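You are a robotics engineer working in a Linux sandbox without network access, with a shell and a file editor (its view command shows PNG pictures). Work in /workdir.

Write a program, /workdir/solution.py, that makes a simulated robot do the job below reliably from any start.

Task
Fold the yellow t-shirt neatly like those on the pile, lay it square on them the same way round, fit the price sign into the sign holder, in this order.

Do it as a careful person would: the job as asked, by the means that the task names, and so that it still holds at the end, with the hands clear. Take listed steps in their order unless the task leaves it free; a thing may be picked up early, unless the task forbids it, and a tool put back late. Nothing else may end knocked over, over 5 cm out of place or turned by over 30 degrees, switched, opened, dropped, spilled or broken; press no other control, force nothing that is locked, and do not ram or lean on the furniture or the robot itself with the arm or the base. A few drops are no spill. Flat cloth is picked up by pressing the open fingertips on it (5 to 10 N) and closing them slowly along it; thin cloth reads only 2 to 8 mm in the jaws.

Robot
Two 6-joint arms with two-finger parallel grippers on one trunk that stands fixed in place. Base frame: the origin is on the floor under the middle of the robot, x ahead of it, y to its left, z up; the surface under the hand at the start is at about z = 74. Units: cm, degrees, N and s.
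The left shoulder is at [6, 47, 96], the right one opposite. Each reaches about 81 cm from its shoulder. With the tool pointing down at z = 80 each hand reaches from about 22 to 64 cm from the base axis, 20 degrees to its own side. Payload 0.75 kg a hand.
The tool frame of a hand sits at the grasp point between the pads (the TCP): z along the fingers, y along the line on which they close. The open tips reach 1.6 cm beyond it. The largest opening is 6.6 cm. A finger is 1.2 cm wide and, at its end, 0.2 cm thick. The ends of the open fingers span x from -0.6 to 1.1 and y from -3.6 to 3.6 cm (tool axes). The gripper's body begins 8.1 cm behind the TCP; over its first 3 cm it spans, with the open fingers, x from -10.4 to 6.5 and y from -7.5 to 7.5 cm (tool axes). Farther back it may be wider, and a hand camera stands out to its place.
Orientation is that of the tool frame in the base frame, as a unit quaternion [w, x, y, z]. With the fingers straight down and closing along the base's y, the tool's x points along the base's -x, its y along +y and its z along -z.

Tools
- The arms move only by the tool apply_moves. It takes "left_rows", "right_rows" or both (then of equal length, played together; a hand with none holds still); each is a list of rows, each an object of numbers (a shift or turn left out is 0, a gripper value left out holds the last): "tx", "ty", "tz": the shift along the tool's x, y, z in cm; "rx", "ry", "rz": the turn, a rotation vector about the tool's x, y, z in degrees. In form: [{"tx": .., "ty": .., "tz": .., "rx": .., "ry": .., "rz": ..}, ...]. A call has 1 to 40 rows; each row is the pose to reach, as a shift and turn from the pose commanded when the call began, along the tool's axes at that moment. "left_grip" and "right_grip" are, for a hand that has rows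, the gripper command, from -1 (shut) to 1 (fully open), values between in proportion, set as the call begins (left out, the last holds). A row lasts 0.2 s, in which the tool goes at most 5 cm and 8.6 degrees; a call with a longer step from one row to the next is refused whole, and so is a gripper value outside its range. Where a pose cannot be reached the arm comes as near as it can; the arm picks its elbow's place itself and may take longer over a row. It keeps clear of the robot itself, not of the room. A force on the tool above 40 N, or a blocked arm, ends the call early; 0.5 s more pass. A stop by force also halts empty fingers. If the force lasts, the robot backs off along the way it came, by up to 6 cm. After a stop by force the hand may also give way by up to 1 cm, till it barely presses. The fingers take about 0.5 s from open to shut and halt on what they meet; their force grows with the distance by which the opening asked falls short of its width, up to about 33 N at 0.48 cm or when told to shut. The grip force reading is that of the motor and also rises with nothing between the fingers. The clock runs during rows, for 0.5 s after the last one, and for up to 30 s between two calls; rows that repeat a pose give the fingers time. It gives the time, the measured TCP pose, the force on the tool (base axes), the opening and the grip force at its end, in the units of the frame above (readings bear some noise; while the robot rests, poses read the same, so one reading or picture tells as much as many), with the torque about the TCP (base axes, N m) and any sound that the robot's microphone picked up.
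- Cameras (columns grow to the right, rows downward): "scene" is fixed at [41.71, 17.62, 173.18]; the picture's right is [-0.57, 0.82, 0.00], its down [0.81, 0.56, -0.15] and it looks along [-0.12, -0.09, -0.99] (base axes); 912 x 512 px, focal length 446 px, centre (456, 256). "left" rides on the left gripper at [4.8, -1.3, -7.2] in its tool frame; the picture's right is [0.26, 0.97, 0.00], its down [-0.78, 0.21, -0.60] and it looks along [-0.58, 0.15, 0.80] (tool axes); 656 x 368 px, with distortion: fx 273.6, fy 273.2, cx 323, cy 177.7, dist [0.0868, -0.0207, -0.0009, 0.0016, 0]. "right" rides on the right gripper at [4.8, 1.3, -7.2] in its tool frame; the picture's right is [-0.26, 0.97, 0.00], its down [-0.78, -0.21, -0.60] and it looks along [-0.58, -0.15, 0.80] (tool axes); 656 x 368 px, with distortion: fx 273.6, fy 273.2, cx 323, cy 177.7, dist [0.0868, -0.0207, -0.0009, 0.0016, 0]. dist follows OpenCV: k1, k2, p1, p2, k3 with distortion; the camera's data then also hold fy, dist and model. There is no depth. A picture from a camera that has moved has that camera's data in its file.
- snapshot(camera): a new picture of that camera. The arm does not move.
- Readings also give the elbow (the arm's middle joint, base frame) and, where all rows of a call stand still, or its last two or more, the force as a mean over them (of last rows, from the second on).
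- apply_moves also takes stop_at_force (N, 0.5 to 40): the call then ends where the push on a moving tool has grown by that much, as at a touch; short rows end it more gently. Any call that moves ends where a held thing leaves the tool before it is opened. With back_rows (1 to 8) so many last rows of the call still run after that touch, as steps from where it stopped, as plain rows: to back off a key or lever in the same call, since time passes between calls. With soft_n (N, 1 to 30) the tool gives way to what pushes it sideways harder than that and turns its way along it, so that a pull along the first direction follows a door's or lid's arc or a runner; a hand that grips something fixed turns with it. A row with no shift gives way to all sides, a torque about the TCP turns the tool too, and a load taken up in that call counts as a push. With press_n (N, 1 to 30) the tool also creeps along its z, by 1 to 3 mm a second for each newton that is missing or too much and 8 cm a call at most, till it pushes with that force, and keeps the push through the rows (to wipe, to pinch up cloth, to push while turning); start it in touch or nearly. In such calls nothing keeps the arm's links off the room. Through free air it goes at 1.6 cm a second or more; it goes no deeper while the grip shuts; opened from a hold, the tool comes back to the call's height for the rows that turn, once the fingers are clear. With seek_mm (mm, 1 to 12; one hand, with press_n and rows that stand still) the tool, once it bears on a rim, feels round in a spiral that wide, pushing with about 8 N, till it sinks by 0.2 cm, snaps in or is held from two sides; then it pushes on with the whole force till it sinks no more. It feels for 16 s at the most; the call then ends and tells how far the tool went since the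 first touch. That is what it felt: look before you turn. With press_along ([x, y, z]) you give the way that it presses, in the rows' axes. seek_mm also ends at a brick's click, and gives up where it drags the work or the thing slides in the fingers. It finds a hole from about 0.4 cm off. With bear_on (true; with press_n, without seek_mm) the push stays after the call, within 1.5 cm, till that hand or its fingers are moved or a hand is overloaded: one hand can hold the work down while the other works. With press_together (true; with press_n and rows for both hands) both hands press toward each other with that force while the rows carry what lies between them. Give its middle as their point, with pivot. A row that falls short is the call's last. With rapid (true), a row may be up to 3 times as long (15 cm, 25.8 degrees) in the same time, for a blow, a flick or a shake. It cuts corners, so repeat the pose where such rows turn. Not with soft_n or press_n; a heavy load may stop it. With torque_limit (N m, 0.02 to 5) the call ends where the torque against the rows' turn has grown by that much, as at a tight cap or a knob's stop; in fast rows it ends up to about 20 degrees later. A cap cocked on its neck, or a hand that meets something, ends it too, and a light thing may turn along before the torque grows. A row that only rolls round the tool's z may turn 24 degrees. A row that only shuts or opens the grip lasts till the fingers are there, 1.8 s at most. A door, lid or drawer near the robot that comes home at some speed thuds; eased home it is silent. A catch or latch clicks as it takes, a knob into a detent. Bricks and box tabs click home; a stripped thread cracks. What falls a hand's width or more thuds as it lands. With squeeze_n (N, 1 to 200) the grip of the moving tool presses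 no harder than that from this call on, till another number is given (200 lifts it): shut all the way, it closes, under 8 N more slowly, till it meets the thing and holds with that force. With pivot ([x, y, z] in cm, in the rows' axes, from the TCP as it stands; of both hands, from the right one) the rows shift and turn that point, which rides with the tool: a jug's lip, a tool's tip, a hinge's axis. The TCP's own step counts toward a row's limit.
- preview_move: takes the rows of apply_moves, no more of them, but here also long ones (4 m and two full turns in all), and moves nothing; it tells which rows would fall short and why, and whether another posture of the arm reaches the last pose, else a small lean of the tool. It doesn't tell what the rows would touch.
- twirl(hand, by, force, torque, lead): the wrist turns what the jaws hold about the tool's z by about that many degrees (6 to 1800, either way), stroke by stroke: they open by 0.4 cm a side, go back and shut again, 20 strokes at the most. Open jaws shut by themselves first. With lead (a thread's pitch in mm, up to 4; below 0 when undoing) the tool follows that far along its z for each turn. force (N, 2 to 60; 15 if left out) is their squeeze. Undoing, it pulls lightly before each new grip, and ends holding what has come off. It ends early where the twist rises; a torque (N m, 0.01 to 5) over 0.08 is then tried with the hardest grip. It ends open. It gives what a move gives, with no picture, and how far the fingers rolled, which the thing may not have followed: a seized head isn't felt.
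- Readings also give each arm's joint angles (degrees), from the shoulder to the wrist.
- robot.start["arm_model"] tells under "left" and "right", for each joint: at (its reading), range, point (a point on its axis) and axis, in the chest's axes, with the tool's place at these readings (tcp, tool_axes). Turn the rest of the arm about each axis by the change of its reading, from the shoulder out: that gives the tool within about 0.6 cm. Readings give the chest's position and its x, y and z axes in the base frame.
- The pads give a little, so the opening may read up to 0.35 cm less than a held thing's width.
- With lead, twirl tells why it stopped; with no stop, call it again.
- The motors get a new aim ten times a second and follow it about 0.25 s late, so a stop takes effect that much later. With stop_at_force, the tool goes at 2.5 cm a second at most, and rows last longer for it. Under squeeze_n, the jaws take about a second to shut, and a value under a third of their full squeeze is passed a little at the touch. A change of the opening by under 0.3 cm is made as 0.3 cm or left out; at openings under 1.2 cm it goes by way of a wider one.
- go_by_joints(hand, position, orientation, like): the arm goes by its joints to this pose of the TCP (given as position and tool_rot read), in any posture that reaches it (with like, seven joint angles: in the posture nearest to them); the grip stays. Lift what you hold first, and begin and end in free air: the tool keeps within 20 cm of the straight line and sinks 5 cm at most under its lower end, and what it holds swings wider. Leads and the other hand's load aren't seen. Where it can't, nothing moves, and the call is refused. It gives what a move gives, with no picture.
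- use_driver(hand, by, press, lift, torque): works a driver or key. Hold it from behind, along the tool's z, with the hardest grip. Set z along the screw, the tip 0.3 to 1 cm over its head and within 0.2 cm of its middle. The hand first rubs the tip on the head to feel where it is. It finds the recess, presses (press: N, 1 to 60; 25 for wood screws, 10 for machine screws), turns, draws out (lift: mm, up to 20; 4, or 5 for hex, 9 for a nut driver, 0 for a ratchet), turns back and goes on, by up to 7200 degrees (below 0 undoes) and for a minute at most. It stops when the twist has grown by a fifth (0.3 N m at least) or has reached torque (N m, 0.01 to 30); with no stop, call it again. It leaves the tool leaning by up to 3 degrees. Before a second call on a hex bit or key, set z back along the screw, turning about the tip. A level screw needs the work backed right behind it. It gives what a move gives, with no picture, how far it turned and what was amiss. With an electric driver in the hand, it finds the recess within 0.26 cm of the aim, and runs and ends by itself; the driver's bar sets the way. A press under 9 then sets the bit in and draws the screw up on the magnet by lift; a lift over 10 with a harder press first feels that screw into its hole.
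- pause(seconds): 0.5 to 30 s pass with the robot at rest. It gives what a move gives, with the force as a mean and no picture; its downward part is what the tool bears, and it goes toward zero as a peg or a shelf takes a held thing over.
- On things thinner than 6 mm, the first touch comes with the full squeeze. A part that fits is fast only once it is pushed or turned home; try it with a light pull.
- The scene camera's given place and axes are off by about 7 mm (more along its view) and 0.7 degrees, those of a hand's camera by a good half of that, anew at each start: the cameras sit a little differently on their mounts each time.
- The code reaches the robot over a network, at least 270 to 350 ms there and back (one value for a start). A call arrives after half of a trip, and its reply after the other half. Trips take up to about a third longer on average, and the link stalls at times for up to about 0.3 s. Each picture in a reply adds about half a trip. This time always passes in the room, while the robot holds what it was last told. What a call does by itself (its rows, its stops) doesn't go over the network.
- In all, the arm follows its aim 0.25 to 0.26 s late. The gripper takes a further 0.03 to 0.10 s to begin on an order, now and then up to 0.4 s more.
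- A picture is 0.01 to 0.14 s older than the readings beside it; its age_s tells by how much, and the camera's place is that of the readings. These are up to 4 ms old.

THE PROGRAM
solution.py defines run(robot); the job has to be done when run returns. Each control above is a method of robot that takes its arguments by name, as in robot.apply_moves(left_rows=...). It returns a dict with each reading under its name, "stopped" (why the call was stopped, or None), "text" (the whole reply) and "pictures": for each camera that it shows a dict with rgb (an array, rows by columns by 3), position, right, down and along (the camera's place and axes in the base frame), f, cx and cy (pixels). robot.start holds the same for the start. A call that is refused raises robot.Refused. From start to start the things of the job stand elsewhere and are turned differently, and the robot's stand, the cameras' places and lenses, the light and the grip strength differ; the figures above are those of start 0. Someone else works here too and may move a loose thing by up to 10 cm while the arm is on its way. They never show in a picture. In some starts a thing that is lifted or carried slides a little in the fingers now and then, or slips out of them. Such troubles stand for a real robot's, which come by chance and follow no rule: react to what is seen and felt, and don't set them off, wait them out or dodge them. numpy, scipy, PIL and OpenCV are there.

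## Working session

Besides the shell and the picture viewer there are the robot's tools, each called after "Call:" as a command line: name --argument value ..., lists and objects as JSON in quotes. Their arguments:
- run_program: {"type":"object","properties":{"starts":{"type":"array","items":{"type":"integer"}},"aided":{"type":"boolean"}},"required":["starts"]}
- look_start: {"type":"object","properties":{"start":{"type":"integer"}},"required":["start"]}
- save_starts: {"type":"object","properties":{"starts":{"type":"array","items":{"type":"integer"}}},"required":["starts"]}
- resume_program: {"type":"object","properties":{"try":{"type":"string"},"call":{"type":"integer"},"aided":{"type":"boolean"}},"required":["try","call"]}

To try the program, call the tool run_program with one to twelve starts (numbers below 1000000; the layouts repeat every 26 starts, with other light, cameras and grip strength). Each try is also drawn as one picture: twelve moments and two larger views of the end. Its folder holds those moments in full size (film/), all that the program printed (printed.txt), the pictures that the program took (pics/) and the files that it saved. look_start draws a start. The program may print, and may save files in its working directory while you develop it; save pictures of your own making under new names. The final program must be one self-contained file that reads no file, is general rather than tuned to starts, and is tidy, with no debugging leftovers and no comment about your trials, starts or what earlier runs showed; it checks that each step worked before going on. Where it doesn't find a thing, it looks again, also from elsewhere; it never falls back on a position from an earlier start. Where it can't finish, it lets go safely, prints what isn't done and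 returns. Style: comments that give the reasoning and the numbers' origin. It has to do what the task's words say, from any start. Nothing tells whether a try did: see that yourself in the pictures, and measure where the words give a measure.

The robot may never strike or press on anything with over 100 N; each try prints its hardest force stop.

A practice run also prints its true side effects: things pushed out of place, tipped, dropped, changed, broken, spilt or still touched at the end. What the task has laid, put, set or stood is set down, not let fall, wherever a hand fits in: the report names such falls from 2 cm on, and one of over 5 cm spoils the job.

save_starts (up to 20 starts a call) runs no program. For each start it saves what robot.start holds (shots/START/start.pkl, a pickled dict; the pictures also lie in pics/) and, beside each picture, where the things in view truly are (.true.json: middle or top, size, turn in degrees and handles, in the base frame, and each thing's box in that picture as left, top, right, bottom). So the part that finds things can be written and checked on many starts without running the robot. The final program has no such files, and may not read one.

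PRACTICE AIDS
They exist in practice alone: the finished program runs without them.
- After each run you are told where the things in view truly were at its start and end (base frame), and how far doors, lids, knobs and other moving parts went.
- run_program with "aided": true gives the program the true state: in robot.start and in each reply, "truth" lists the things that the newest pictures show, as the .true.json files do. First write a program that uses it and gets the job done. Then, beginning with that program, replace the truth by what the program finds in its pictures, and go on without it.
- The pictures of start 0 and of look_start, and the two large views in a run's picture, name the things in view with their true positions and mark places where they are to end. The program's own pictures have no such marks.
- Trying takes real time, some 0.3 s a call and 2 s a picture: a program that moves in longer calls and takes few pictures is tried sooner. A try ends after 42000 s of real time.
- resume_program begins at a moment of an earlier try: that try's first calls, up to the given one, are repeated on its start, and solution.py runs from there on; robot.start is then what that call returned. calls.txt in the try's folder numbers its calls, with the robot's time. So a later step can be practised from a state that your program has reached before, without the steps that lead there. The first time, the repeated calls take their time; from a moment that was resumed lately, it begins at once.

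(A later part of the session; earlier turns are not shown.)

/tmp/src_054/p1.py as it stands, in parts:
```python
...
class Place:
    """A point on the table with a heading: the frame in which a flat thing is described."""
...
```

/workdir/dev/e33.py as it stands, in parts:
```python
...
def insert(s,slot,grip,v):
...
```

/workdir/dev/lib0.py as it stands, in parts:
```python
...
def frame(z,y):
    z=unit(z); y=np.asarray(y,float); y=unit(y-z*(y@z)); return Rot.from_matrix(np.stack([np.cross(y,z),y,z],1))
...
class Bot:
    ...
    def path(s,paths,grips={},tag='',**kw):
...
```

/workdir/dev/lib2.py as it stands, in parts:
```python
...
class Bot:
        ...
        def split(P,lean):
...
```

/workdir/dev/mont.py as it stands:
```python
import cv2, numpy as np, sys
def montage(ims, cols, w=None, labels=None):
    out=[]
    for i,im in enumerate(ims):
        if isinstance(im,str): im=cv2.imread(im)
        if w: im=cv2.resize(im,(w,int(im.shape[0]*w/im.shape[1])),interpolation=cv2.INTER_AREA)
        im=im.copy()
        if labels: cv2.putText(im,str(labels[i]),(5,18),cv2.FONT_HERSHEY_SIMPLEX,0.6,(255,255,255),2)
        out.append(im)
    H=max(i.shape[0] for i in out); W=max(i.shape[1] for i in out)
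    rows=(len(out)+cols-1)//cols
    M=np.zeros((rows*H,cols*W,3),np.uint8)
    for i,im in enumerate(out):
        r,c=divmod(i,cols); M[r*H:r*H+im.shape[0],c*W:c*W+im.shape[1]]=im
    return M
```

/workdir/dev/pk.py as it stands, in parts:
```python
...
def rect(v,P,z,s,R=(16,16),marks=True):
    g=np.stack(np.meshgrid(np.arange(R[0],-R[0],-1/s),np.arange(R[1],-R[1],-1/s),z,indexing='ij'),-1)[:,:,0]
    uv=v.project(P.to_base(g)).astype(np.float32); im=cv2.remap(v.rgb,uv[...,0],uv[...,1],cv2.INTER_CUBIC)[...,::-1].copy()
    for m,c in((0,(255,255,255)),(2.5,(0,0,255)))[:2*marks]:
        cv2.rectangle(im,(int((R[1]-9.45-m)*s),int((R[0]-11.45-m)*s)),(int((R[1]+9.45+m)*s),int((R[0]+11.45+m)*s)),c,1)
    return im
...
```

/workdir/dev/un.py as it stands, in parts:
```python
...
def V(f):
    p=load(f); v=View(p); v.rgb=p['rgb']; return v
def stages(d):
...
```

```bash
cd /workdir && sed -n 420,661p src/p5.py; sed -n 150,224p src/p6.py
```

```text
            free &= ~Chart.read(room.off_table, sleeve + 2 * side * chest.left)

            def end(view):
                # Well within the cloth, as far out as can be, and near the line through the chest.
                points = sleeve[free & np.all([view.sample("cloth", sleeve + way(heading)) > 0.5 for heading in range(0, 360, 60)], 0)]
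                own = chest.to_own(points)
                return points[(side * own[:, 1] - 0.3 * np.abs(own[:, 0])).argmax()] if len(points) > 8 else None

            spots[hand] = self.search(end, sleeve.mean(0)) if free.sum() > 8 else None
            log('SLEEVE', hand, free.sum(), None if spots[hand] is None else chest.to_own(spots[hand]))  #DEV
            if spots[hand] is None:
                return None
        return spots

    def spread_again(self, hem, chest):
        """Take the shirt up by its sleeves, which lie to both sides of that place, and spread it
        anew. False if they offer no hold."""
        spots = self.find_sleeves(chest)
        if spots is None or not self.hover(spots):
            return False
        self.pinch({hand: Grip(spots[hand], chest.heading + 90, 4, -0.5 * side * chest.left) for hand, side in SIDES.items()})
        # Cloth that lies across the pile takes 4 cm more for the way up and down.
        slack = 2 * (self.room.to_pile(chest.origin) < 0)
        self.carry({hand: [carrying(hand, at(spots[hand] + out * side * chest.left, z), 15) for out, z in ((0, 84), (slack, 96), (slack, 112))]
                    for hand, side in SIDES.items()}, step=3)
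        left, right = (chest.to_own(spots[hand])[1] for hand in HANDS)
        self.shake_out(Place(hem(0, (left + right) / 2), hem.heading), (left - right) / 2 + slack)
        return True

    def shake_out(self, hem, half_span):
        """Shake the shirt out as it hangs by its sleeves, and lay it down face up, its hem there."""
        arms, room, middle = self.arms, self.room, Place(hem(*SPREAD_FROM), hem.heading)

        def routes(*path):
            points = {hand: [middle(ahead, half_span * side, z) for ahead, z in path] for hand, side in SIDES.items()}
            return {hand: [carrying(hand, at(point, max(point[2], room.height(point, 3) + 4)), 15) for point in points[hand]]
                    for hand in HANDS}

        self.carry(routes((12, 117)))
        arms.play(routes(*[(ahead, 117) for ahead in (16, 18, 14, 9, 6, 10, 15, 18, 14, 10, 7, 5, 4, 3)]), rapid=True)
        self.carry(routes((0, 115)), hold=5)
        # The hem hangs 26 to 33 cm under the hands. It has to land early in either case, for cloth
        # that is still slack at the end falls back over the chest in a roll.
        self.carry(routes((-3, 109), (-1.5, 106), (1.5, 99.5), (9, 94), (26, 83), (29.5, 80)), step=3)
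        self.release(HANDS, 4)

    def over_seams(self, line):
        """Bring the hands over the side seams of the shirt that should lie at about that line.
        Gives the line as it is seen; None if the shirt doesn't lie flat."""
        for _ in range(5):
            line = self.search(lambda view: find_flat(view, line), line(-10))
            if line is None:
                break
            self.check_things()
            spots = {hand: line(0, SEAM * side) for hand, side in SIDES.items()}
            beyond = distance("right", spots["right"]) - 70
            if beyond > 2.6:
                shift = -line.left * (beyond + 1)
                if self.hover({"left": spots["right"]}):
                    self.tow(spots["right"], spots["right"] + shift)
                    line = Place(line.origin + shift, line.heading)
            elif self.hover(spots):
                return line
        return None

    def spread_and_double(self):
        """Spread the shirt out and double it. It is spread anew if it doesn't come to lie flat or
        is doubled awry, and put back where it was taken if a hand loses it."""
        hem = None
        for count in range(6):
            try:
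                if hem is None:
                    self.lift_heap()
                    _, place = self.room.flat_place()
                    log('FLAT PLAN', place)  #DEV
                    self.shake_out(place, SLEEVE)
                    hem = place
                line = self.over_seams(Place(hem(HALF), hem.heading))
                if line is None:
                    if not self.spread_again(hem, Place(hem(28.5, SPREAD_FROM[1]), hem.heading)):
                        break
                    continue
                fold = self.double(line)
                if count > 1 or self.lies_true(fold) or not self.spread_again(hem, Place(fold(11.5), fold.heading)):
                    return fold
            except Slip:
                log('SLIP')  #DEV
                self.let_go()
        raise Trouble("the shirt does not lie spread out")

    def lies_true(self, fold):
        """Whether the print is where it belongs for that fold. If it is over 2 cm short of there,
        the hem juts out beyond the collar; if it is askew, there is a pleat."""
        seen = self.search(lambda view: find_doubled(view, fold), fold(11))
        if self.force('doubled', 0):  #DEV
            return False  #DEV
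        return bool(seen) and fold.to_own(seen.origin)[0] > -2 and fold.gap(seen)[1] < 5

    def double(self, line):
        """Lift the shirt by its side seams, at that line across it, and lay it down doubled."""
        room, (left, right) = self.room, side_seams(self.last_view, line)
        log('SEAMS', left, right)  #DEV
        # The outer fingers must stand on the cloth, or they gather too little of it. A full hold reads
        # 0.24 cm or more; with a thin one, the back sags and draws the left side into a pleat.
        across = {"left": left - 2.55, "right": 2.1 - right}
        # The left hand creeps ahead by 0.5 cm as it presses.
        headings = self.pinch({"left": Grip(line(-0.5, across["left"]), line.heading + 90, 3.5, -0.6 * line.left, thick=0.225),
                               "right": Grip(line(0, across["right"]), line.heading + 90, 3.5, 0.6 * line.left, thick=0.16)})
        fold = Place(room.pile(*DOUBLED), room.pile.heading)
        log('DOUBLED PLAN', fold, room.pile)  #DEV

        def pose(hand, point, place=fold):
            # The hands turn with the shirt, lest they curl its sides.
            return carrying(hand, point, 35, headings[hand] + place.heading - line.heading - bearing(hand, point))

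        def stages(place, *path):
            # The left side comes down beside the pile.
            return [{hand: place(along, across[hand] + 0.6, PILE_TOP + z - 2.5 * (hand == "left")) for hand in HANDS}
                    for along, z in path]

        # Both halves must hang free, although a rising arm trails by 5 cm.
        self.carry({hand: [pose(hand, stage[hand], line) for stage in stages(line, (3, 11), (6, 34))] for hand in HANDS}, step=3.5)
        self.carry({hand: [pose(hand, point)] for hand, point in stages(fold, (TRAIL, 32))[0].items()}, step=3.5, hold=3)
        self.lead(stages(fold, (TRAIL, 26), (TRAIL, 20), (TRAIL - 6, 16), (12, 9.5), (5.5, 4), (3, 2.3), (0.8, 1.8)), pose)
        self.leave_fold(-fold.ahead)
        return fold

    def has_hem(self, fold):
        """Raise the right hand in an arc about the left one. If it holds the hem as well as the
        shoulder, that draws the hem's left corner in, and bare table shows where it lay."""
        arms = self.arms
        point, turn = arms.aimed["right"]

        def swing(*path):
            self.carry({"right": [leaned("right", point + UP * z - fold.ahead * back, turn) for z, back in path]}, step=2.5)

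        corner = fold.to_base(combinations(np.arange(14, 25, 0.25), np.arange(9, 20, 0.25), [TABLE]))
        corner = corner[self.scene().sample("cloth", corner) > 0.5]
        swing((5, 0.5), (10, 2), (13, 3.8))
        bared = np.sum(self.scene().sample("table", corner) > 0.5) / 16
        log('HEM', len(corner) / 16, bared, arms.opening("right"), arms.pose("right")[0] - point)  #DEV
        swing((10, 2))
        # The corner may be out of view, but the thickness tells too: the shoulder alone reads 0.2 to 0.33.
        if bared > 1.2 or arms.opening("right") > (0.36 if len(corner) / 16 > 10 else 0.3):
            return True
        self.carry({"right": [(point + UP * z - fold.ahead * back, turn) for z, back in ((7, 1.5), (3, 0.7), (0.6, 0.7))]}, step=2)
        return False

    def take_crease(self, fold):
        """Pinch the doubled shirt at both ends of its right crease. Gives how far along the pile
        each hand has to set its pinch down, and the hands' headings."""
        arms, pile = self.arms, self.room.pile
        for _ in range(4):
            fold = self.search(lambda view: find_doubled(view, fold), fold(11))
            if fold is None:
                raise Trouble("the shirt does not lie neatly doubled")
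            neck = Place(fold(NECK), fold.heading)
            neck = find_collar(self.last_view, neck, PILE_TOP + 1.4) or neck
            # Nearer to the pile's rounded end, the left hand's fingers would push the pile away.
            inset = max(NEAR_PINCH, -9.2 - pile.to_own(fold(0, -CREASE))[0])
            spots = {"right": neck(FAR_PINCH - NECK, -CREASE), "left": fold(inset, -CREASE)}
            if self.hover(spots):
                break
        # The jaws close across the crease, which forms it. Fingers that both rest on the top sheets
        # leave the hem behind; so the right hand is turned and rolled till one bears on the hem.
        # The other one keeps 1 cm clear of the collar, which it would drag along.
        far = Grip(spots["right"], fold.heading + 33, 5.4, -0.5 * fold.ahead, 35, 6)
        # A thin hold at the fold lets the lower half sag into a pleat.
        near = Grip(spots["left"], fold.heading - 15, 4, 0.9 * fold.ahead, 45, thick=0.225)
        headings = self.pinch({"right": far, "left": near})
        spots = {hand: arms.tip(hand) for hand in HANDS}
        log('HELD AT', *[fold.to_own(self.arms.tip(hand)) for hand in HANDS], *[pile.to_own(self.arms.tip(hand)) for hand in HANDS], headings)  #DEV
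        # A new pinch gathers cloth from the right only, lest it take the collar off the middle.
        again = far._replace(spot=far.spot - 0.3 * fold.ahead - 1.1 * fold.left, jaws=4.4, roll=9)
        for _ in range(2):
            if self.has_hem(fold):
                break
            arms.set_jaws({"right": again.jaws})
            headings.update(self.pinch({"right": again}))
            spots["right"] = arms.tip("right")
        shift = np.clip(-LAID - pile.to_own(spots["left"])[0], -1.5, 0.5)
        return {hand: pile.to_own(spot)[0] + shift for hand, spot in spots.items()}, headings

    def lay(self, along, headings):
        """Hang the doubled shirt from its right crease and lay it on the pile in a Z."""
        pile, near = self.room.pile, self.arms.tip("left")
        # A hand that twisted would pleat the cloth. Both only lean, away from each other; the left
        # one keeps the nearer to its arm's plane the more the arm is stretched, lest the forearm roll over.
        aside = 6 + 30 * ramp(distance("left", near), 72, 60)
        leans = {"left": 50 * way(max(headings["left"] - 45, bearing("left", near) - aside) - 90),
                 "right": 35 * way(headings["right"] - 5 - 90)}

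        def pose(hand, point):
            return leaned(hand, carrying(hand, point)[0], Rot.from_rotvec(leans[hand], degrees=True) * aim(headings[hand]))

        def stages(*path):
            # The fold's end hangs lower and farther right than the collar's. The left hand makes up
            # for that, which swings the lower edge toward it; so both hands keep ahead while high.
            extra = {"left": vec(1.6, 0.6, 1.0), "right": vec(1.6, 0, 0)}
            return [{hand: pile(*vec(along[hand], left, PILE_TOP + z) + extra[hand] * ramp(z, 2, 10.8)) for hand in HANDS}
                    for left, z in path]

        self.carry({hand: [pose(hand, at(self.arms.tip(hand), PILE_TOP + 13))] for hand in HANDS}, step=2.5, hold=1)
        self.carry({hand: [pose(hand, stage[hand]) for stage in stages((-1, 25), (-6.5, 38))] for hand in HANDS}, step=3.5, hold=2)
        # The left sleeve and flap go down leftward, and are drawn on a little, which smooths them.
        self.lead(stages((-6.5, 33), (-6.5, 27.5), (-1.7, 22.2), (2.7, 17.3), (6.7, 17.3), (10.7, 17.3), (10.3, 13.2))
                  # The front goes back over them, while the right flap trails under it.
                  + stages((7.7, 12.3), (3.7, 10), (-3.3, 5), (-6.2, 2.9), (-6.2, 2.9)), pose)
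        self.leave_fold(-pile.left)

    def square_packet(self):
        """See that the folded shirt lies square on the pile. If need be, slide it there by its top;
        only once, for the fingers dent it."""
        pile = self.room.pile

        def look():
            return self.find("folded shirt's print", lambda view: find_packet(view, pile), pile.origin)

        packet = look()
        if not pile.near(packet, 1.7, 9) or (jutting(self.last_view, pile) > 2.2 and not pile.near(packet, 1, 4)):
            hand = min(HANDS, key=lambda hand: distance(hand, packet.origin))
            self.drag(hand, packet(0, 0, STACK_TOP - 0.7), pile.origin - packet.origin, pile.heading - packet.heading)
            packet = look()
            state(self, 'squared', pile)  #DEV
        if not pile.near(packet, 2.5, 10) or jutting(self.last_view, pile) > 2.5:
            raise Trouble("the shirt does not lie neatly folded and square on the pile")

    def fold_shirt(self):
        room = self.room
        cost, stroke = room.plan(self.home)
        # The sign is moved out of the way if that helps much, or at all when room is scarce.
        if room.with_things(sign=room.sign_aside()).plan(self.home)[0] < cost - (4 if cost < 20 else 0.5):
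            self.stand_sign_aside(self.pick_sign())
            cost, stroke = room.plan(self.home)
        if stroke:
            self.place_heap(stroke.pile)
        self.bring_pile()
        self.calibrate_on_pile()
        self.lay(*self.take_crease(self.spread_and_double()))
        state(self, 'laid', room.pile)  #DEV
        self.inspect()  #DEV
        self.square_packet()
        arms.go("right", self.sign_pose(slot, HOLDER_TOP + 4, grip), step=3)
        if not self.holds_sign():
            return False
        arms.creep("right", self.sign_pose(slot, HOLDER_TOP, grip), (2.5, 1.4, 0.6, 0.1, -0.3))
        arms.play({"right": [arms.aimed["right"]] * 10}, **arms.pressing("right", 3))
        if depth() < 1 and self.holds_sign():
            arms.play({"right": [arms.aimed["right"]] * 8}, seek_mm=5, **arms.pressing("right", 4))
        # The soft arm may be bent against the slot's side, and would spring back on letting go.
        arms.play({"right": [arms.aimed["right"]] * 8}, soft_n=1)
        return self.holds_sign() and depth() > 0.65

    def sign_is_home(self, slot):
        """Look at the sign in its holder, and right it between the jaws if it leans."""
        for _ in range(3):
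            view = self.close_view(slot)
            slot, top = fit_closely(view, slot, HOLDER_LOOK)[0] or slot, fit_closely(view, slot, SEATED_SIGN_LOOK)[0]
            log('SEATED', top and slot.to_own(top.origin))  #DEV
            # Upright, its top is within 0.45 cm of the slot's middle. It is 0.6 cm or more off if
            # the sign has a corner caught on the rim, or leans sideways in the slot's play.
            if top and np.all(np.abs(slot.to_own(top.origin)[:2]) < (0.55, 0.5)):
                return True
            if self.straddle(slot, SLOT_FLOOR):
                self.arms.set_jaws({"right": SIGN_THICK + 0.2})
            self.leave_sign()
        return False

    def fit_sign(self):
        room = self.room
        self.find_sign_again()
        # After a miss the aim is varied by what the look at the holder may be off.
        for count, offset in enumerate([(0, 0), (0, 0), (-0.3, 0.2), (0.3, -0.2), (-0.3, -0.2), (0.3, 0.2)]):
            slot = fit_closely(self.close_view(room.holder), room.holder, HOLDER_LOOK)[0] or room.holder
            grip = self.pick_sign()
            if self.insert_sign(Place(slot(*offset), slot.heading), grip):
                self.leave_sign()
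                room.sign = slot
                if self.sign_is_home(slot):
                    return
                if count > 2:
                    raise Trouble("the sign looks askew in its holder")
                grip = self.take_sign(slot, SLOT_FLOOR)
            else:
                self.rise()
            if grip and self.holds_sign():
                self.stand_sign_aside(grip)
            else:
                self.find_sign_again()
        raise Trouble("the sign does not go into the slot")

    # ------------------------------------------------------------ the whole

    def attempt(self, what, step):
        """Carry out a step and clear the hands. If it fails, say what is not done, and why."""
        try:
            step()
        except (Trouble, self.robot.Refused) as trouble:
            print(f"Not done: {what}; {trouble}.")
            log('TROUBLE', trouble)  #DEV
            return False
        finally:
            self.let_go()
        return True


def run(robot):
    job = Job(robot)
    if job.attempt("any part of the job", job.survey):
        # The pile goes back to its place, and the sign into its holder, even if the fold fails.
        done = [job.attempt("folding the t-shirt onto the pile", job.fold_shirt),
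                job.attempt("pushing the pile back", job.push_pile),
                job.attempt("fitting the price sign", job.fit_sign),
                # The sign may have stood in the way of a push.
                job.attempt("leaving the pile in its place", job.return_pile)]
        if all(done):
            print("Done: the t-shirt lies folded on the pile, and the price sign is in its holder.")
```

```bash
cd /workdir && cat src/p1.py; sed -n 1,307p src/p2.py
```

```text
"""Fold the yellow t-shirt, lay it on the pile, then fit the price sign into its holder.

Units are cm, degrees and N, in the base frame. A "heading" is an angle about the vertical,
0 being straight ahead.
"""
import copy
from typing import NamedTuple

import cv2
import numpy as np
from scipy import ndimage
from scipy.optimize import least_squares, minimize
from scipy.spatial.transform import Rotation as Rot

TABLE = 74.0
HANDS = ("left", "right")
SHOULDER = {"left": np.array([6.0, 47.0, 96.0]), "right": np.array([6.0, -47.0, 96.0])}
UP = np.array([0.0, 0.0, 1.0])
TIP = 1.6                       # the fingertips' reach beyond the TCP
FINGERS_END = np.array([0.25, 0.0, TIP + 0.1])   # in the tool's frame, as the scene camera sees it
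HELD = 0.08                     # cloth in the jaws reads 0.12 cm or more, empty jaws 0.05 at most

# Sizes of the things, as measured on them.
PILE_LONG, PILE_WIDE, PILE_TOP = 22.9, 18.9, 78.2
PRINT_TOP = 77.3                # the print lies in a hollow of the pile's top
STACK_TOP = 81.5                # with the folded shirt on it
SIGN_WIDE, SIGN_THICK, SIGN_HIGH = 5.0, 1.2, 5.0
HOLDER_LONG, HOLDER_WIDE, HOLDER_TOP = 8.0, 4.15, 76.0
SLOT_FLOOR = 74.6
MAY_STAY = (3.6, 22.0)          # a pile moved and turned by less is safely within 5 cm and 30 degrees

# The shirt is doubled across first, on the pile. Both long folds then come from one move: it hangs
# from its right crease and is laid on the pile again with a turn of direction at the left crease.
HALF = 22.4                     # from the hem to the pinches that leave the hem level with the shoulders
NECK = 21.8                     # from the cross fold to the neck then
SEAM = 14.1                     # from the middle to the pinches at the side seams, 2.1 cm inside them
SLEEVE = 22.3                   # from the middle to the pinches at the sleeves' ends
SPREAD_FROM = (-1.0, -2.5)      # the hands' line, about the hem: it lands that much ahead and to the left
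CREASE = 8.1                    # from the middle to the long folds, which bulge by 1 cm more
NEAR_PINCH, FAR_PINCH = 2.6, 19.9   # from the cross fold to the left and the right hand's pinch
TRAIL = 25.3                    # the doubled shirt is laid over this way, so that it trails flat
DOUBLED = (-10.8, CREASE - 4.7)  # its fold's middle on the pile: both pinches have the pile under them
LAID = 8.7                      # from the pile's middle to these pinches, when the shirt is level with its ends


class Trouble(Exception):
    """A step did not work; the message says what was seen or felt."""


class Slip(Trouble):
    """The shirt has left the fingers."""


# ---------------------------------------------------------------- geometry

def vec(*values):
    return np.array(values, float)


def at(point, z):
    """The point moved to height z."""
    return vec(point[0], point[1], z)


def unit(v):
    return v / np.linalg.norm(v)


def way(heading):
    angle = np.radians(heading)
    return np.stack([np.cos(angle), np.sin(angle), 0 * angle], -1)


def heading_of(v):
    return np.degrees(np.arctan2(v[..., 1], v[..., 0]))


def wrap(angle):
    return (angle + 180) % 360 - 180


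def nearest_turn(angle, target, period=180):
    """The angle, plus whole periods, that is nearest to the target."""
    return angle + period * round((target - angle) / period)


def ramp(x, zero, one):
    return np.clip((x - zero) / (one - zero), 0, 1)


def combinations(*ranges):
    return np.stack(np.meshgrid(*ranges, indexing="ij"), -1).reshape(-1, len(ranges)).astype(float)


class Place:
    """A point on the table with a heading: the frame in which a flat thing is described."""

    def __init__(self, origin, heading):
        self.origin, self.heading = at(origin, 0), float(heading)
        self.ahead, self.left = way(heading), way(heading + 90)

    def __call__(self, ahead, left=0.0, z=0.0):
        return self.origin + self.ahead * ahead + self.left * left + UP * z

    def to_base(self, points):
        return self.origin + points @ np.array([self.ahead, self.left, UP])

    def to_own(self, points):
        return (points - self.origin) @ np.array([self.ahead, self.left, UP]).T

    def gap(self, other):
        """How far another place is from this one, and by how much it is turned."""
        return np.linalg.norm(other.origin - self.origin), abs(wrap(other.heading - self.heading))

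    def near(self, other, cm, degrees):
        return bool(np.all(np.array(self.gap(other)) <= (cm, degrees)))

    def outside(self, points, long, wide):
        """How far points lie outside a rectangle about the origin; negative within it."""
        own = np.abs(self.to_own(points))
        return np.maximum(own[..., 0] - long / 2, own[..., 1] - wide / 2)


# ---------------------------------------------------------------- arms

UPPER_ARM, FOREARM, HAND = 30.59, 30.0, 20.0      # from the robot's arm model


def aim(heading, tilt=0.0):
    """The tool pointing down, then tipped toward the heading; its jaws close level, across it."""
    z = way(heading) * np.sin(np.radians(tilt)) - UP * np.cos(np.radians(tilt))
    y = way(heading + 90)
    return Rot.from_matrix(np.stack([np.cross(y, z), y, z], 1))


def bearing(hand, point):
    return heading_of(point - SHOULDER[hand])


def distance(hand, points):
    return np.linalg.norm((points - SHOULDER[hand])[..., :2], axis=-1)


def reach(z, tilt=None):
    """How far from its shoulder a hand gets at height z, with that tilt or else with the best.

    The shoulder's stop leaves the elbow 30.23 out and at z = 100.65 at the lowest.
    """
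    if tilt is None:
        return 30.23 + np.sqrt(np.maximum((FOREARM + HAND) ** 2 - (z - 100.65) ** 2, 0))
    t = np.radians(tilt)
    return 30.23 + HAND * np.sin(t) + np.sqrt(np.maximum(FOREARM ** 2 - (z + HAND * np.cos(t) - 100.65) ** 2, 0))


def forearm(hand, point, turn):
    """For a pose of the tool: the reach to spare (cm) and the direction of the forearm."""
    wrist = point - HAND * turn.apply(UP) - SHOULDER[hand]
    out, span = np.hypot(*wrist[:2]), np.linalg.norm(wrist)
    rise = np.arctan2(wrist[2], out)
    straight = UPPER_ARM + FOREARM
    spare = straight - span if rise > np.radians(8.75) else FOREARM - np.hypot(out - 30.23, wrist[2] - 4.65)
    span = min(span, straight - 0.01)
    rise += np.arccos((UPPER_ARM ** 2 + span ** 2 - FOREARM ** 2) / (2 * UPPER_ARM * span))
    return spare, unit(wrist - UPPER_ARM * (unit(at(wrist, 0)) * np.cos(rise) + UP * np.sin(rise)))


def posture(hand, point, turn):
    """The reach to spare (cm) and the bend of the wrist (degrees, below 0 if bent upward)."""
    spare, direction = forearm(hand, point, turn)
    along = turn.apply(UP)
    bend = np.degrees(np.arccos(np.clip(direction @ along, -1, 1)))
    return spare, np.copysign(bend, np.cross(direction, along) @ way(bearing(hand, point) + 90))


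def swung(pose, pivot, axis, angle):
    turn = Rot.from_rotvec(axis * angle, degrees=True)
    return pivot + turn.apply(pose[0] - pivot), turn * pose[1]


def true_pose(hand, read, errors):
    """Where a tool is that is read at a pose, given by how many degrees its arm's joints are read
    wrongly: the waist, shoulder, elbow, forearm and wrist."""
    along, lengthwise = read[1].apply(UP), forearm(hand, *read)[1]
    wrist = read[0] - HAND * along
    across, bend = way(bearing(hand, wrist) - 90), np.cross(along, lengthwise)
    # A straight wrist doesn't tell how its axis lies; the arm then keeps it about level.
    joints = [(SHOULDER[hand], UP), (SHOULDER[hand], across), (wrist - FOREARM * lengthwise, across),
              (wrist, lengthwise), (wrist, unit(bend * (bend @ across) + 0.02 * across))]
    for (pivot, axis), error in zip(joints[::-1], errors[::-1]):
        read = swung(read, pivot, axis, error)
    return read


def read_pose(hand, true, errors):
    point, turn = true
    for _ in range(3):
        got = true_pose(hand, (point, turn), errors)
        point, turn = point + true[0] - got[0], turn * got[1].inv() * true[1]
    return point, turn


def leaned(hand, point, turn, spare=1.2, wish=0.0):
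    """The pose, with the tool tipped away from the shoulder enough to reach the point, and on
    to the lean wished for, as long as the wrist stays bent: a straight one may roll the forearm over."""
    axis = way(bearing(hand, point) - 90)
    for lean in np.arange(0, 125, 1.5):
        option = Rot.from_rotvec(axis * lean, degrees=True) * turn
        room, bend = posture(hand, point, option)
        if bend < 15 or (bend < 114 and room >= spare and lean >= wish):     # the wrist's stop is at 126
            break
    return point, option


def radial(hand, point, tilt=0.0, twist=0.0):
    """The easiest pose at a point: the tool in the arm's own plane, twisted about its length."""
    return leaned(hand, point, aim(bearing(hand, point) + twist), wish=tilt)


def carrying(hand, point, tilt=0.0, twist=0.0):
    """A pose for carrying cloth, aimed higher by the sag of the arm: 2 cm when it is stretched."""
    out = distance(hand, point)
    point = point + UP * 2 * ramp(out, 50, 78)
    point = point - way(bearing(hand, point)) * max(out - reach(point[2]) + 1, 0)
    return radial(hand, point, tilt, np.clip(twist, -160, 160))


def touching(point, heading, tilt):
    """The pose in which both fingertips rest on a surface at that point."""
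    turn = aim(heading, tilt)
    return point - TIP * turn.apply(UP) + UP * 0.5 * np.sin(np.radians(tilt)), turn


def level(hand, point, heading, least=0.0):
    """Heading and tilt for fingertips resting at a point, as near as can be to the heading wished
    for or its opposite. Beyond 50 degrees of tilt the hand's camera would touch the surface."""
    outward, options = bearing(hand, point), []
    for heading in np.linspace(nearest_turn(heading, outward), outward, 9):
        for tilt in np.arange(least, 48, 2.5):
            spare, bend = posture(hand, *touching(point, heading, tilt))
            if spare >= 1 and abs(bend) > 12:
                return heading, tilt
            options.append((spare, heading, tilt))
    return max(options)[1:]


def move_size(a, b):
    return vec(np.linalg.norm(b[0] - a[0]), np.degrees((a[1].inv() * b[1]).magnitude()))


def between(hand, a, b, share):
    """A pose on the way from a to b. Lean and twist are blended as seen from the arm's plane,
    for a nearly straight wrist that has to lean sideways makes the forearm roll over."""
    def parts(point, turn):
        own = Rot.from_euler("z", -bearing(hand, point), degrees=True) * turn * aim(0).inv()
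        x, y, z = own.apply(UP)
        lean = vec(-y, x, 0) * np.arccos(np.clip(z, -1, 1)) / max(np.hypot(x, y), 1e-9)
        return lean + UP * (Rot.from_rotvec(lean).inv() * own).as_rotvec()[2]

    point = a[0] + (b[0] - a[0]) * share
    mixed = parts(*a) * (1 - share) + parts(*b) * share
    return point, (Rot.from_euler("z", bearing(hand, point), degrees=True) * Rot.from_rotvec(at(mixed, 0))
                   * Rot.from_rotvec(UP * mixed[2]) * aim(0))


class Arms:
    """Moves the hands through poses (point, rotation) given in the base frame."""

    def __init__(self, robot):
        self.robot, self.reply = robot, robot.start
        self.errors = {hand: np.zeros(5) for hand in HANDS}
        self.aimed = {hand: self.pose(hand) for hand in HANDS}

    def reading(self, hand):
        w, x, y, z = self.reply[hand + "_tool_rot"]
        return np.array(self.reply[hand + "_position"], float), Rot.from_quat([x, y, z, w])

    def pose(self, hand):
        return true_pose(hand, self.reading(hand), self.errors[hand])

    def told(self, hand, pose):
        return read_pose(hand, pose, self.errors[hand])

    def set_errors(self, hand, errors):
        self.aimed[hand] = true_pose(hand, self.told(hand, self.aimed[hand]), errors)
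        self.errors[hand] = errors

    def tip(self, hand):
        point, turn = self.pose(hand)
        return point + TIP * turn.apply(UP)

    def lag(self, hand):
        """Where the hand is, less where it is told to be: the soft joints trail and sag."""
        return self.pose(hand)[0] - self.aimed[hand][0]

    def opening(self, hand):
        return self.reply[hand + "_opening"]

    def play(self, rows, jaws=None, **options):
        """One row for each pose, jaws being openings in cm. True if all rows ran to their end."""
        for first in range(0, len(next(iter(rows.values()))), 40):
            call = {hand + "_grip": float(np.clip(width / 3.3 - 1, -1, 1)) for hand, width in (jaws or {}).items()}
            for hand, poses in rows.items():
                origin, axes = self.told(hand, self.aimed[hand])
                steps = [[*axes.inv().apply(point - origin), *(axes.inv() * turn).as_rotvec(degrees=True)]
                         for point, turn in (self.told(hand, pose) for pose in poses[first:first + 40])]
                call[hand + "_rows"] = [dict(zip(("tx", "ty", "tz", "rx", "ry", "rz"), np.round(step, 3).tolist()))
                                        for step in steps]
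            self.reply = self.robot.apply_moves(**call, **options)
            cut = bool(self.reply["stopped"]) or "out of reach" in self.reply["text"]
            for hand, poses in rows.items():
                self.aimed[hand] = poses[first:first + 40][-1]
            self.note(rows)  #DEV
            for hand in rows:
                if cut or "press_n" in options or "soft_n" in options:
                    self.aimed[hand] = self.pose(hand)
            if cut:
                return False
        return True

    def cut_up(self, routes, step, keep_in_reach):
        rows = {hand: [] for hand in routes}
        last = dict(self.aimed)
        for goals in zip(*routes.values()):
            goals = dict(zip(routes, goals))
            # As the robot reads it, a row may go 5 cm and turn by 8.6 degrees at most.
            count = max(max(*move_size(last[hand], goal) / (step, 7.5),
                            *move_size(self.told(hand, last[hand]), self.told(hand, goal)) / (4.9, 8.4))
                        for hand, goal in goals.items())
            count = max(1, int(np.ceil(count - 1e-6)))
            for hand, goal in goals.items():
                for i in range(1, count):
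                    pose = between(hand, last[hand], goal, i / count)
                    short = keep_in_reach and posture(hand, *pose)[0] < 0.8
                    rows[hand].append(leaned(hand, *pose, spare=0.8) if short else pose)
                rows[hand].append(goal)
            last.update(goals)
        return rows

    def move(self, routes, jaws=None, step=4.5, hold=0, stops=0, **options):
        """Take each hand along its list of poses, in rows of that step, then hold for some rows.

        A call ends at a row that falls short, so the rest is sent again. After a stop that is
        done only so many times, at half the speed, and not if a hand has lost what it held.
        """
        routes = self.cut_up(routes, step, True)
        for attempt in range(5):
            rows = self.cut_up(routes, step, False)
            if self.play({hand: poses + poses[-1:] * hold for hand, poses in rows.items()}, jaws, **options):
                return True
            misses = sum(np.linalg.norm([point - self.pose(hand)[0] for point, _ in poses], axis=1)
                         for hand, poses in routes.items())
            rest = misses.argmin() + 2
            if self.reply["stopped"]:
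                stops, step = stops - 1 if all(self.opening(hand) > HELD for hand in routes) else -1, step / 2
            if stops < 0 or rest >= len(misses):
                break
            routes = {hand: poses[rest:] for hand, poses in routes.items()}
            for hand, poses in routes.items():
                if attempt and f"{hand} hand out of reach" in self.reply["text"] and poses[0][0][2] > 87:
                    self.jump(hand, poses[0])
        return False

    def go(self, hand, *poses, jaws=None, **options):
        return self.move({hand: poses}, None if jaws is None else {hand: jaws}, **options)

    def settle(self, hand, pose, tries=3, **options):
        """Go to a pose, then aim past it by as much as the hand trails."""
        self.go(hand, pose, **options)
        for _ in range(tries):
            miss = pose[0] - self.pose(hand)[0]
            if np.linalg.norm(miss) < 0.15:
                break
            self.go(hand, (self.aimed[hand][0] + 0.8 * miss, pose[1]), hold=1)

    def creep(self, hand, pose, heights, **options):
        """Pass these heights over a pose in a straight line, making up at each for what the hand has
        missed: the joints' friction takes it 1 cm aside as it begins to rise or sink. False if stopped."""
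        return all(self.go(hand, (self.aimed[hand][0] + 0.9 * (pose[0] + UP * height - self.pose(hand)[0]), pose[1]),
                           step=1, hold=1, **options) for height in heights)

    def touch_down(self, poses, jaws):
        """Bring the open fingertips from above to where they just touch, at these poses."""
        self.move({hand: [leaned(hand, point + UP * height, turn, 0.6) for height in (7, 2.4)]
                   for hand, (point, turn) in poses.items()}, jaws)
        self.move({hand: [(point - at(self.lag(hand), -0.3), turn)] for hand, (point, turn) in poses.items()}, step=0.8)

    def lift(self, hands, height, **options):
        return self.move({hand: [leaned(hand, self.aimed[hand][0] + UP * height, self.aimed[hand][1])] for hand in hands}, **options)

    def set_jaws(self, jaws, **options):
        return self.play({hand: [self.aimed[hand]] for hand in jaws}, jaws, **options)

    def pressing(self, hand, force):
        """The options for a call that presses straight down."""
        return {"press_n": force, "press_along": self.aimed[hand][1].inv().apply(-UP).tolist()}

    def press(self, hand, force):
        """Press straight down, till the hand sinks no more."""
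        for _ in range(3):
            before = self.pose(hand)[0][2]
            self.play({hand: [self.aimed[hand]] * 5}, **self.pressing(hand, force))
            if before - self.pose(hand)[0][2] < 0.9:
                return

    def jump(self, hand, pose):
        """Go by the joints, elbow up and forearm unrolled; this also frees a locked, straight arm."""
        point, turn = self.told(hand, pose)
        x, y, z, w = turn.as_quat().tolist()
        waist = bearing(hand, pose[0]) * (1 if hand == "right" else -1)
        try:
            self.reply = self.robot.go_by_joints(hand=hand, position=point.tolist(), orientation=[w, x, y, z],
                                                 like=[float(waist), 0, 0, 90, 0, float(posture(hand, *pose)[1]), 0])
        except self.robot.Refused:
            self.play(self.cut_up(self.cut_up({hand: [pose]}, 4.5, True), 4.5, False))
            return
        self.aimed[hand] = self.pose(hand) if self.reply["stopped"] else pose
        self.note([hand])  #DEV

    def park(self, hands=HANDS):
        """Lift the hands and swing them out to the sides, out of the scene camera's view."""
        lifts = {hand: [leaned(hand, at(self.aimed[hand][0], max(self.aimed[hand][0][2], 96)), self.aimed[hand][1])]
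                 for hand in hands if self.pose(hand)[0][2] < 95}
        if lifts:
            self.move(lifts)
        for hand in hands:
            pose = radial(hand, SHOULDER[hand] + way(30 if hand == "left" else -30) * 30 + UP * 14)
            if np.linalg.norm(self.pose(hand)[0] - pose[0]) > 5:
                self.jump(hand, pose)
```

```bash
cd /workdir && cat > dev/nums.py <<'E'
"""nums.py run start "nums" [scale] [cols] [du dv hu hv z]: scene pictures by number in the pile's frame."""
import sys; sys.path.insert(0,'/workdir/dev')
from un import *
d=f'/workdir/runs/{sys.argv[1]}_start{sys.argv[2]}'
S=stages(d); P=Place(*S['pile']); s=float(sys.argv[4]) if len(sys.argv)>4 else 6
cols=int(sys.argv[5]) if len(sys.argv)>5 else 4
du,dv,hu,hv,z=map(float,sys.argv[6:11]) if len(sys.argv)>6 else (3,20,36,38,74.5)
L=[(rect(V(f'{d}/pics/{int(n):03d}_scene.png'),Place(P(du,dv),P.heading),z,s,(hu,hv)),n) for n in sys.argv[3].split()]
cv2.imwrite('/workdir/view/a.jpg',montage([a for a,_ in L],cols,None,[b for _,b in L]))
E
python3 dev/nums.py 054 314 "0 36 46 59 85 110 163 173 183" 5.5 3
```

```text
(no output)
```

View /workdir/view/a.jpg

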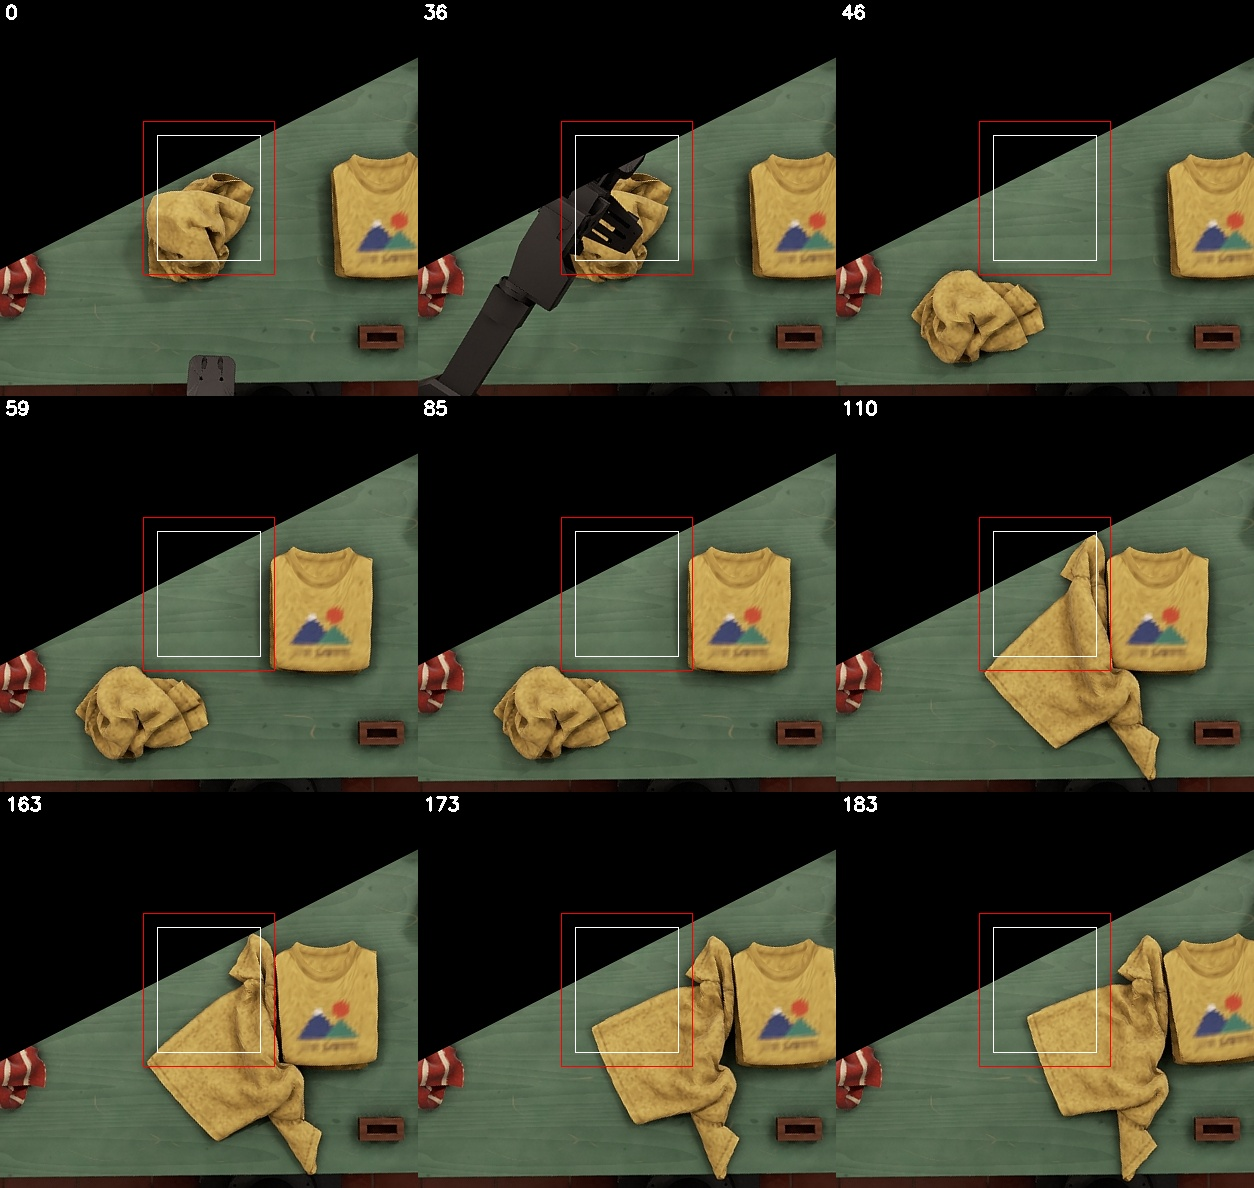

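```bash
cd /workdir && sed -n 88,112p runs/054_start314/calls.txt | cut -c1-260; ls runs/054_start314 runs/054_start314/film
```

```text
88 175.8 s apply_moves
89 178.4 s go_by_joints
90 181.2 s go_by_joints
91 181.6 s snapshot
92 187.2 s apply_moves
93 187.5 s snapshot
94 190.2 s apply_moves
95 191.6 s apply_moves
96 193.4 s apply_moves
97 195.0 s apply_moves
98 196.5 s apply_moves
99 198.1 s apply_moves
100 203.9 s apply_moves
101 205.4 s apply_moves
102 211.3 s apply_moves
103 212.8 s apply_moves
104 214.4 s apply_moves
105 216.2 s apply_moves
106 217.5 s apply_moves
107 219.0 s apply_moves
108 220.0 s apply_moves
109 221.4 s apply_moves
110 223.1 s apply_moves
111 224.5 s apply_moves
112 226.3 s apply_moves
runs/054_start314:
calls.txt
film
film.png
pics
printed.txt
solution.py
un.pkl

runs/054_start314/film:
00_0s.png
01_17s.png
02_31s.png
03_56s.png
04_80s.png
05_114s.png
06_158s.png
07_211s.png
08_267s.png
09_292s.png
10_324s.png
11_371s.png
```

```bash
cd /workdir && python3 dev/nums.py 054 309 "122 150 191 192 208 210 219 221 255 264" 9 4 1 8 20 22 79
```

```text
(no output)
```

View /workdir/view/a.jpg

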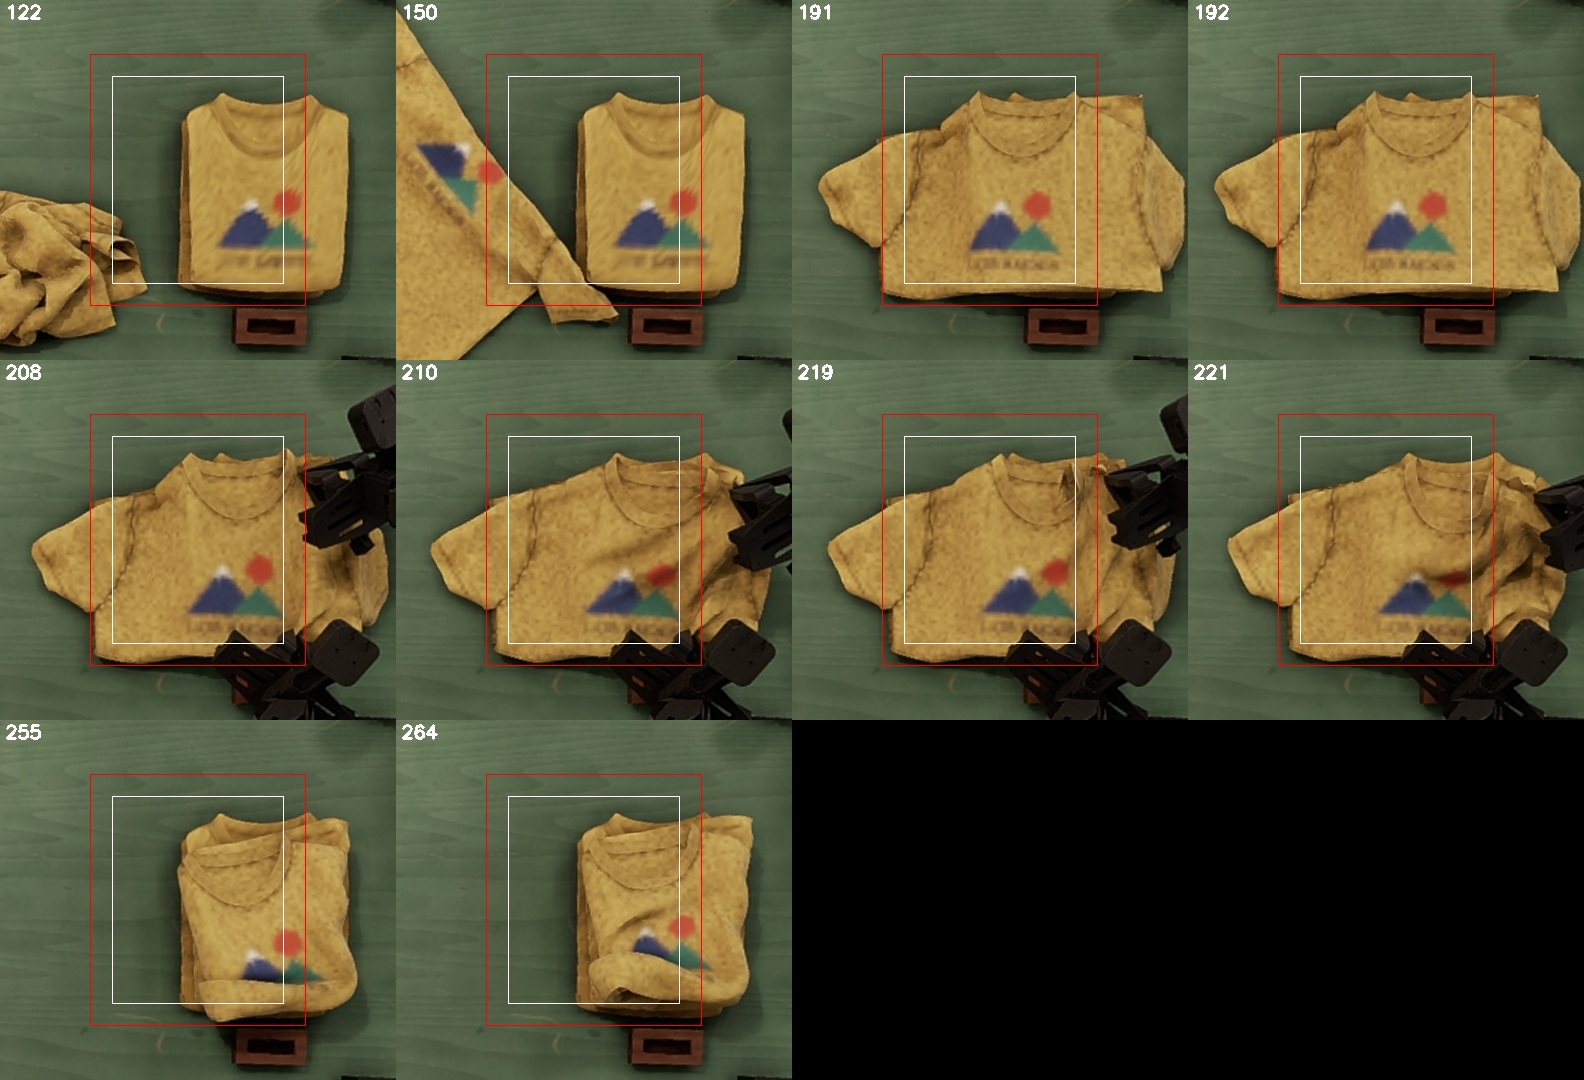

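```bash
cd /workdir && sed -n 64,92p runs/054_start314/calls.txt | cut -c1-260 | paste - - -; for n in 23 49 75 101 127 153 179 205 231 257; do for d in runs/*_start$n; do [ -d $d ] && { echo $d; grep -hE "^(HEM|HELD AT|DOUBLED PLAN|TROUBLE|Done|Not done)" $d/printed.txt $d/log.txt 2>/dev/null | cut -c1-220; }; done; done
```

```text
64 124.8 s apply_moves	65 125.2 s snapshot	66 126.8 s apply_moves
67 129.4 s go_by_joints	68 129.7 s snapshot	69 130.5 s snapshot
70 131.4 s snapshot	71 138.2 s apply_moves	72 138.5 s snapshot
73 142.2 s apply_moves	74 143.6 s apply_moves	75 145.5 s apply_moves
76 146.7 s apply_moves	77 147.7 s apply_moves	78 149.6 s apply_moves
79 150.8 s apply_moves	80 152.3 s apply_moves	81 158.1 s apply_moves
82 160.8 s apply_moves	83 164.5 s apply_moves	84 166.8 s apply_moves
85 171.9 s apply_moves	86 173.1 s apply_moves	87 174.6 s apply_moves
88 175.8 s apply_moves	89 178.4 s go_by_joints	90 181.2 s go_by_joints
91 181.6 s snapshot	92 187.2 s apply_moves	
runs/021_start23
runs/023_start23
runs/024_start23
runs/025_start23
runs/026_start23
runs/029_start23
DOUBLED PLAN (39.4 11.5 h-5.0)
TROUBLE the fingers get no hold of the cloth
runs/032_start23
DOUBLED PLAN (47.8 -2.7 h6.5)
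HELD AT [ 3.73 -9.48 78.47] [19.85 -8.78 79.13]
TROUBLE the pile is not back in its place
runs/033_start75
DOUBLED PLAN (47.7 -1.8 h0.8)
HELD AT [ 5.51 -9.1  78.8 ] [18.39 -8.39 79.01]
TROUBLE the shirt slipped from the fingers
runs/034_start75
DOUBLED PLAN (47.8 -5.0 h3.4)
HELD AT [ 5.07 -7.46 78.55] [18.88 -6.89 78.96]
runs/037_start127
Done: the t-shirt lies folded on the pile, and the price sign is in its holder.
runs/038_start127
Not done: fold; the fingers get no hold of the cloth.
DOUBLED PLAN (47.5 -4.6 h-0.6)
HELD AT [ 3.3  -7.95 78.47] [20.02 -7.64 79.12]
HEM 29.44 5.56 0.34 [-2.28 -0.04  6.23]
TROUBLE the fingers get no hold of the cloth
runs/039_start127
DOUBLED PLAN (47.7 -4.5 h-3.1) (58.7 -8.8 h-3.1)
HELD AT [ 2.86 -8.3  78.5 ] [20.04 -8.14 78.97] [-9.1  -4.45 78.5 ] [ 8.09 -4.26 78.97] {'right': np.float64(29.987164102429475), 'left': np.float64(-40.7686183071212)}
HEM 25.62 5.25 0.36 [-2.27 -0.32  6.06]
runs/041_start179
Done: the t-shirt lies folded on the pile, and the price sign is in its holder.
runs/046_start231
Done: the t-shirt lies folded on the pile, and the price sign is in its holder.
DOUBLED PLAN (47.2 -4.8 h1.5) (58.5 -7.9 h1.5)
HELD AT [ 2.86 -8.01 78.52] [20.01 -8.33 79.09] [-9.29 -3.66 78.52] [ 7.85 -4.35 79.09] {'right': np.float64(33.21258754056048), 'left': np.float64(-34.37923564135541)}
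HEM 18.31 1.62 0.27 [-2.22 -0.33  6.09]
HEM 18.31 2.12 0.27 [-2.4  -0.08  6.13]
HEM 18.31 3.38 0.34 [-2.13 -0.24  6.31]
runs/052_start231
runs/053_start231
Not done: folding the t-shirt onto the pile; the shirt does not lie neatly folded and square on the pile.
DOUBLED PLAN (47.1 -4.8 h3.3) (58.1 -7.5 h3.3)
HELD AT [ 3.46 -8.   79.23] [20.34 -7.77 79.08] [-8.29 -3.95 79.23] [ 8.6  -3.82 79.08] {'right': np.float64(35.94627366557019), 'left': np.float64(-38.16739699141309)}
HEM 31.06 0.0 0.34 [-3.82 -0.23  9.11]
HEM 35.19 0.0 0.34 [-3.85 -0.08  9.22]
TROUBLE the shirt does not lie neatly folded and square on the pile
```

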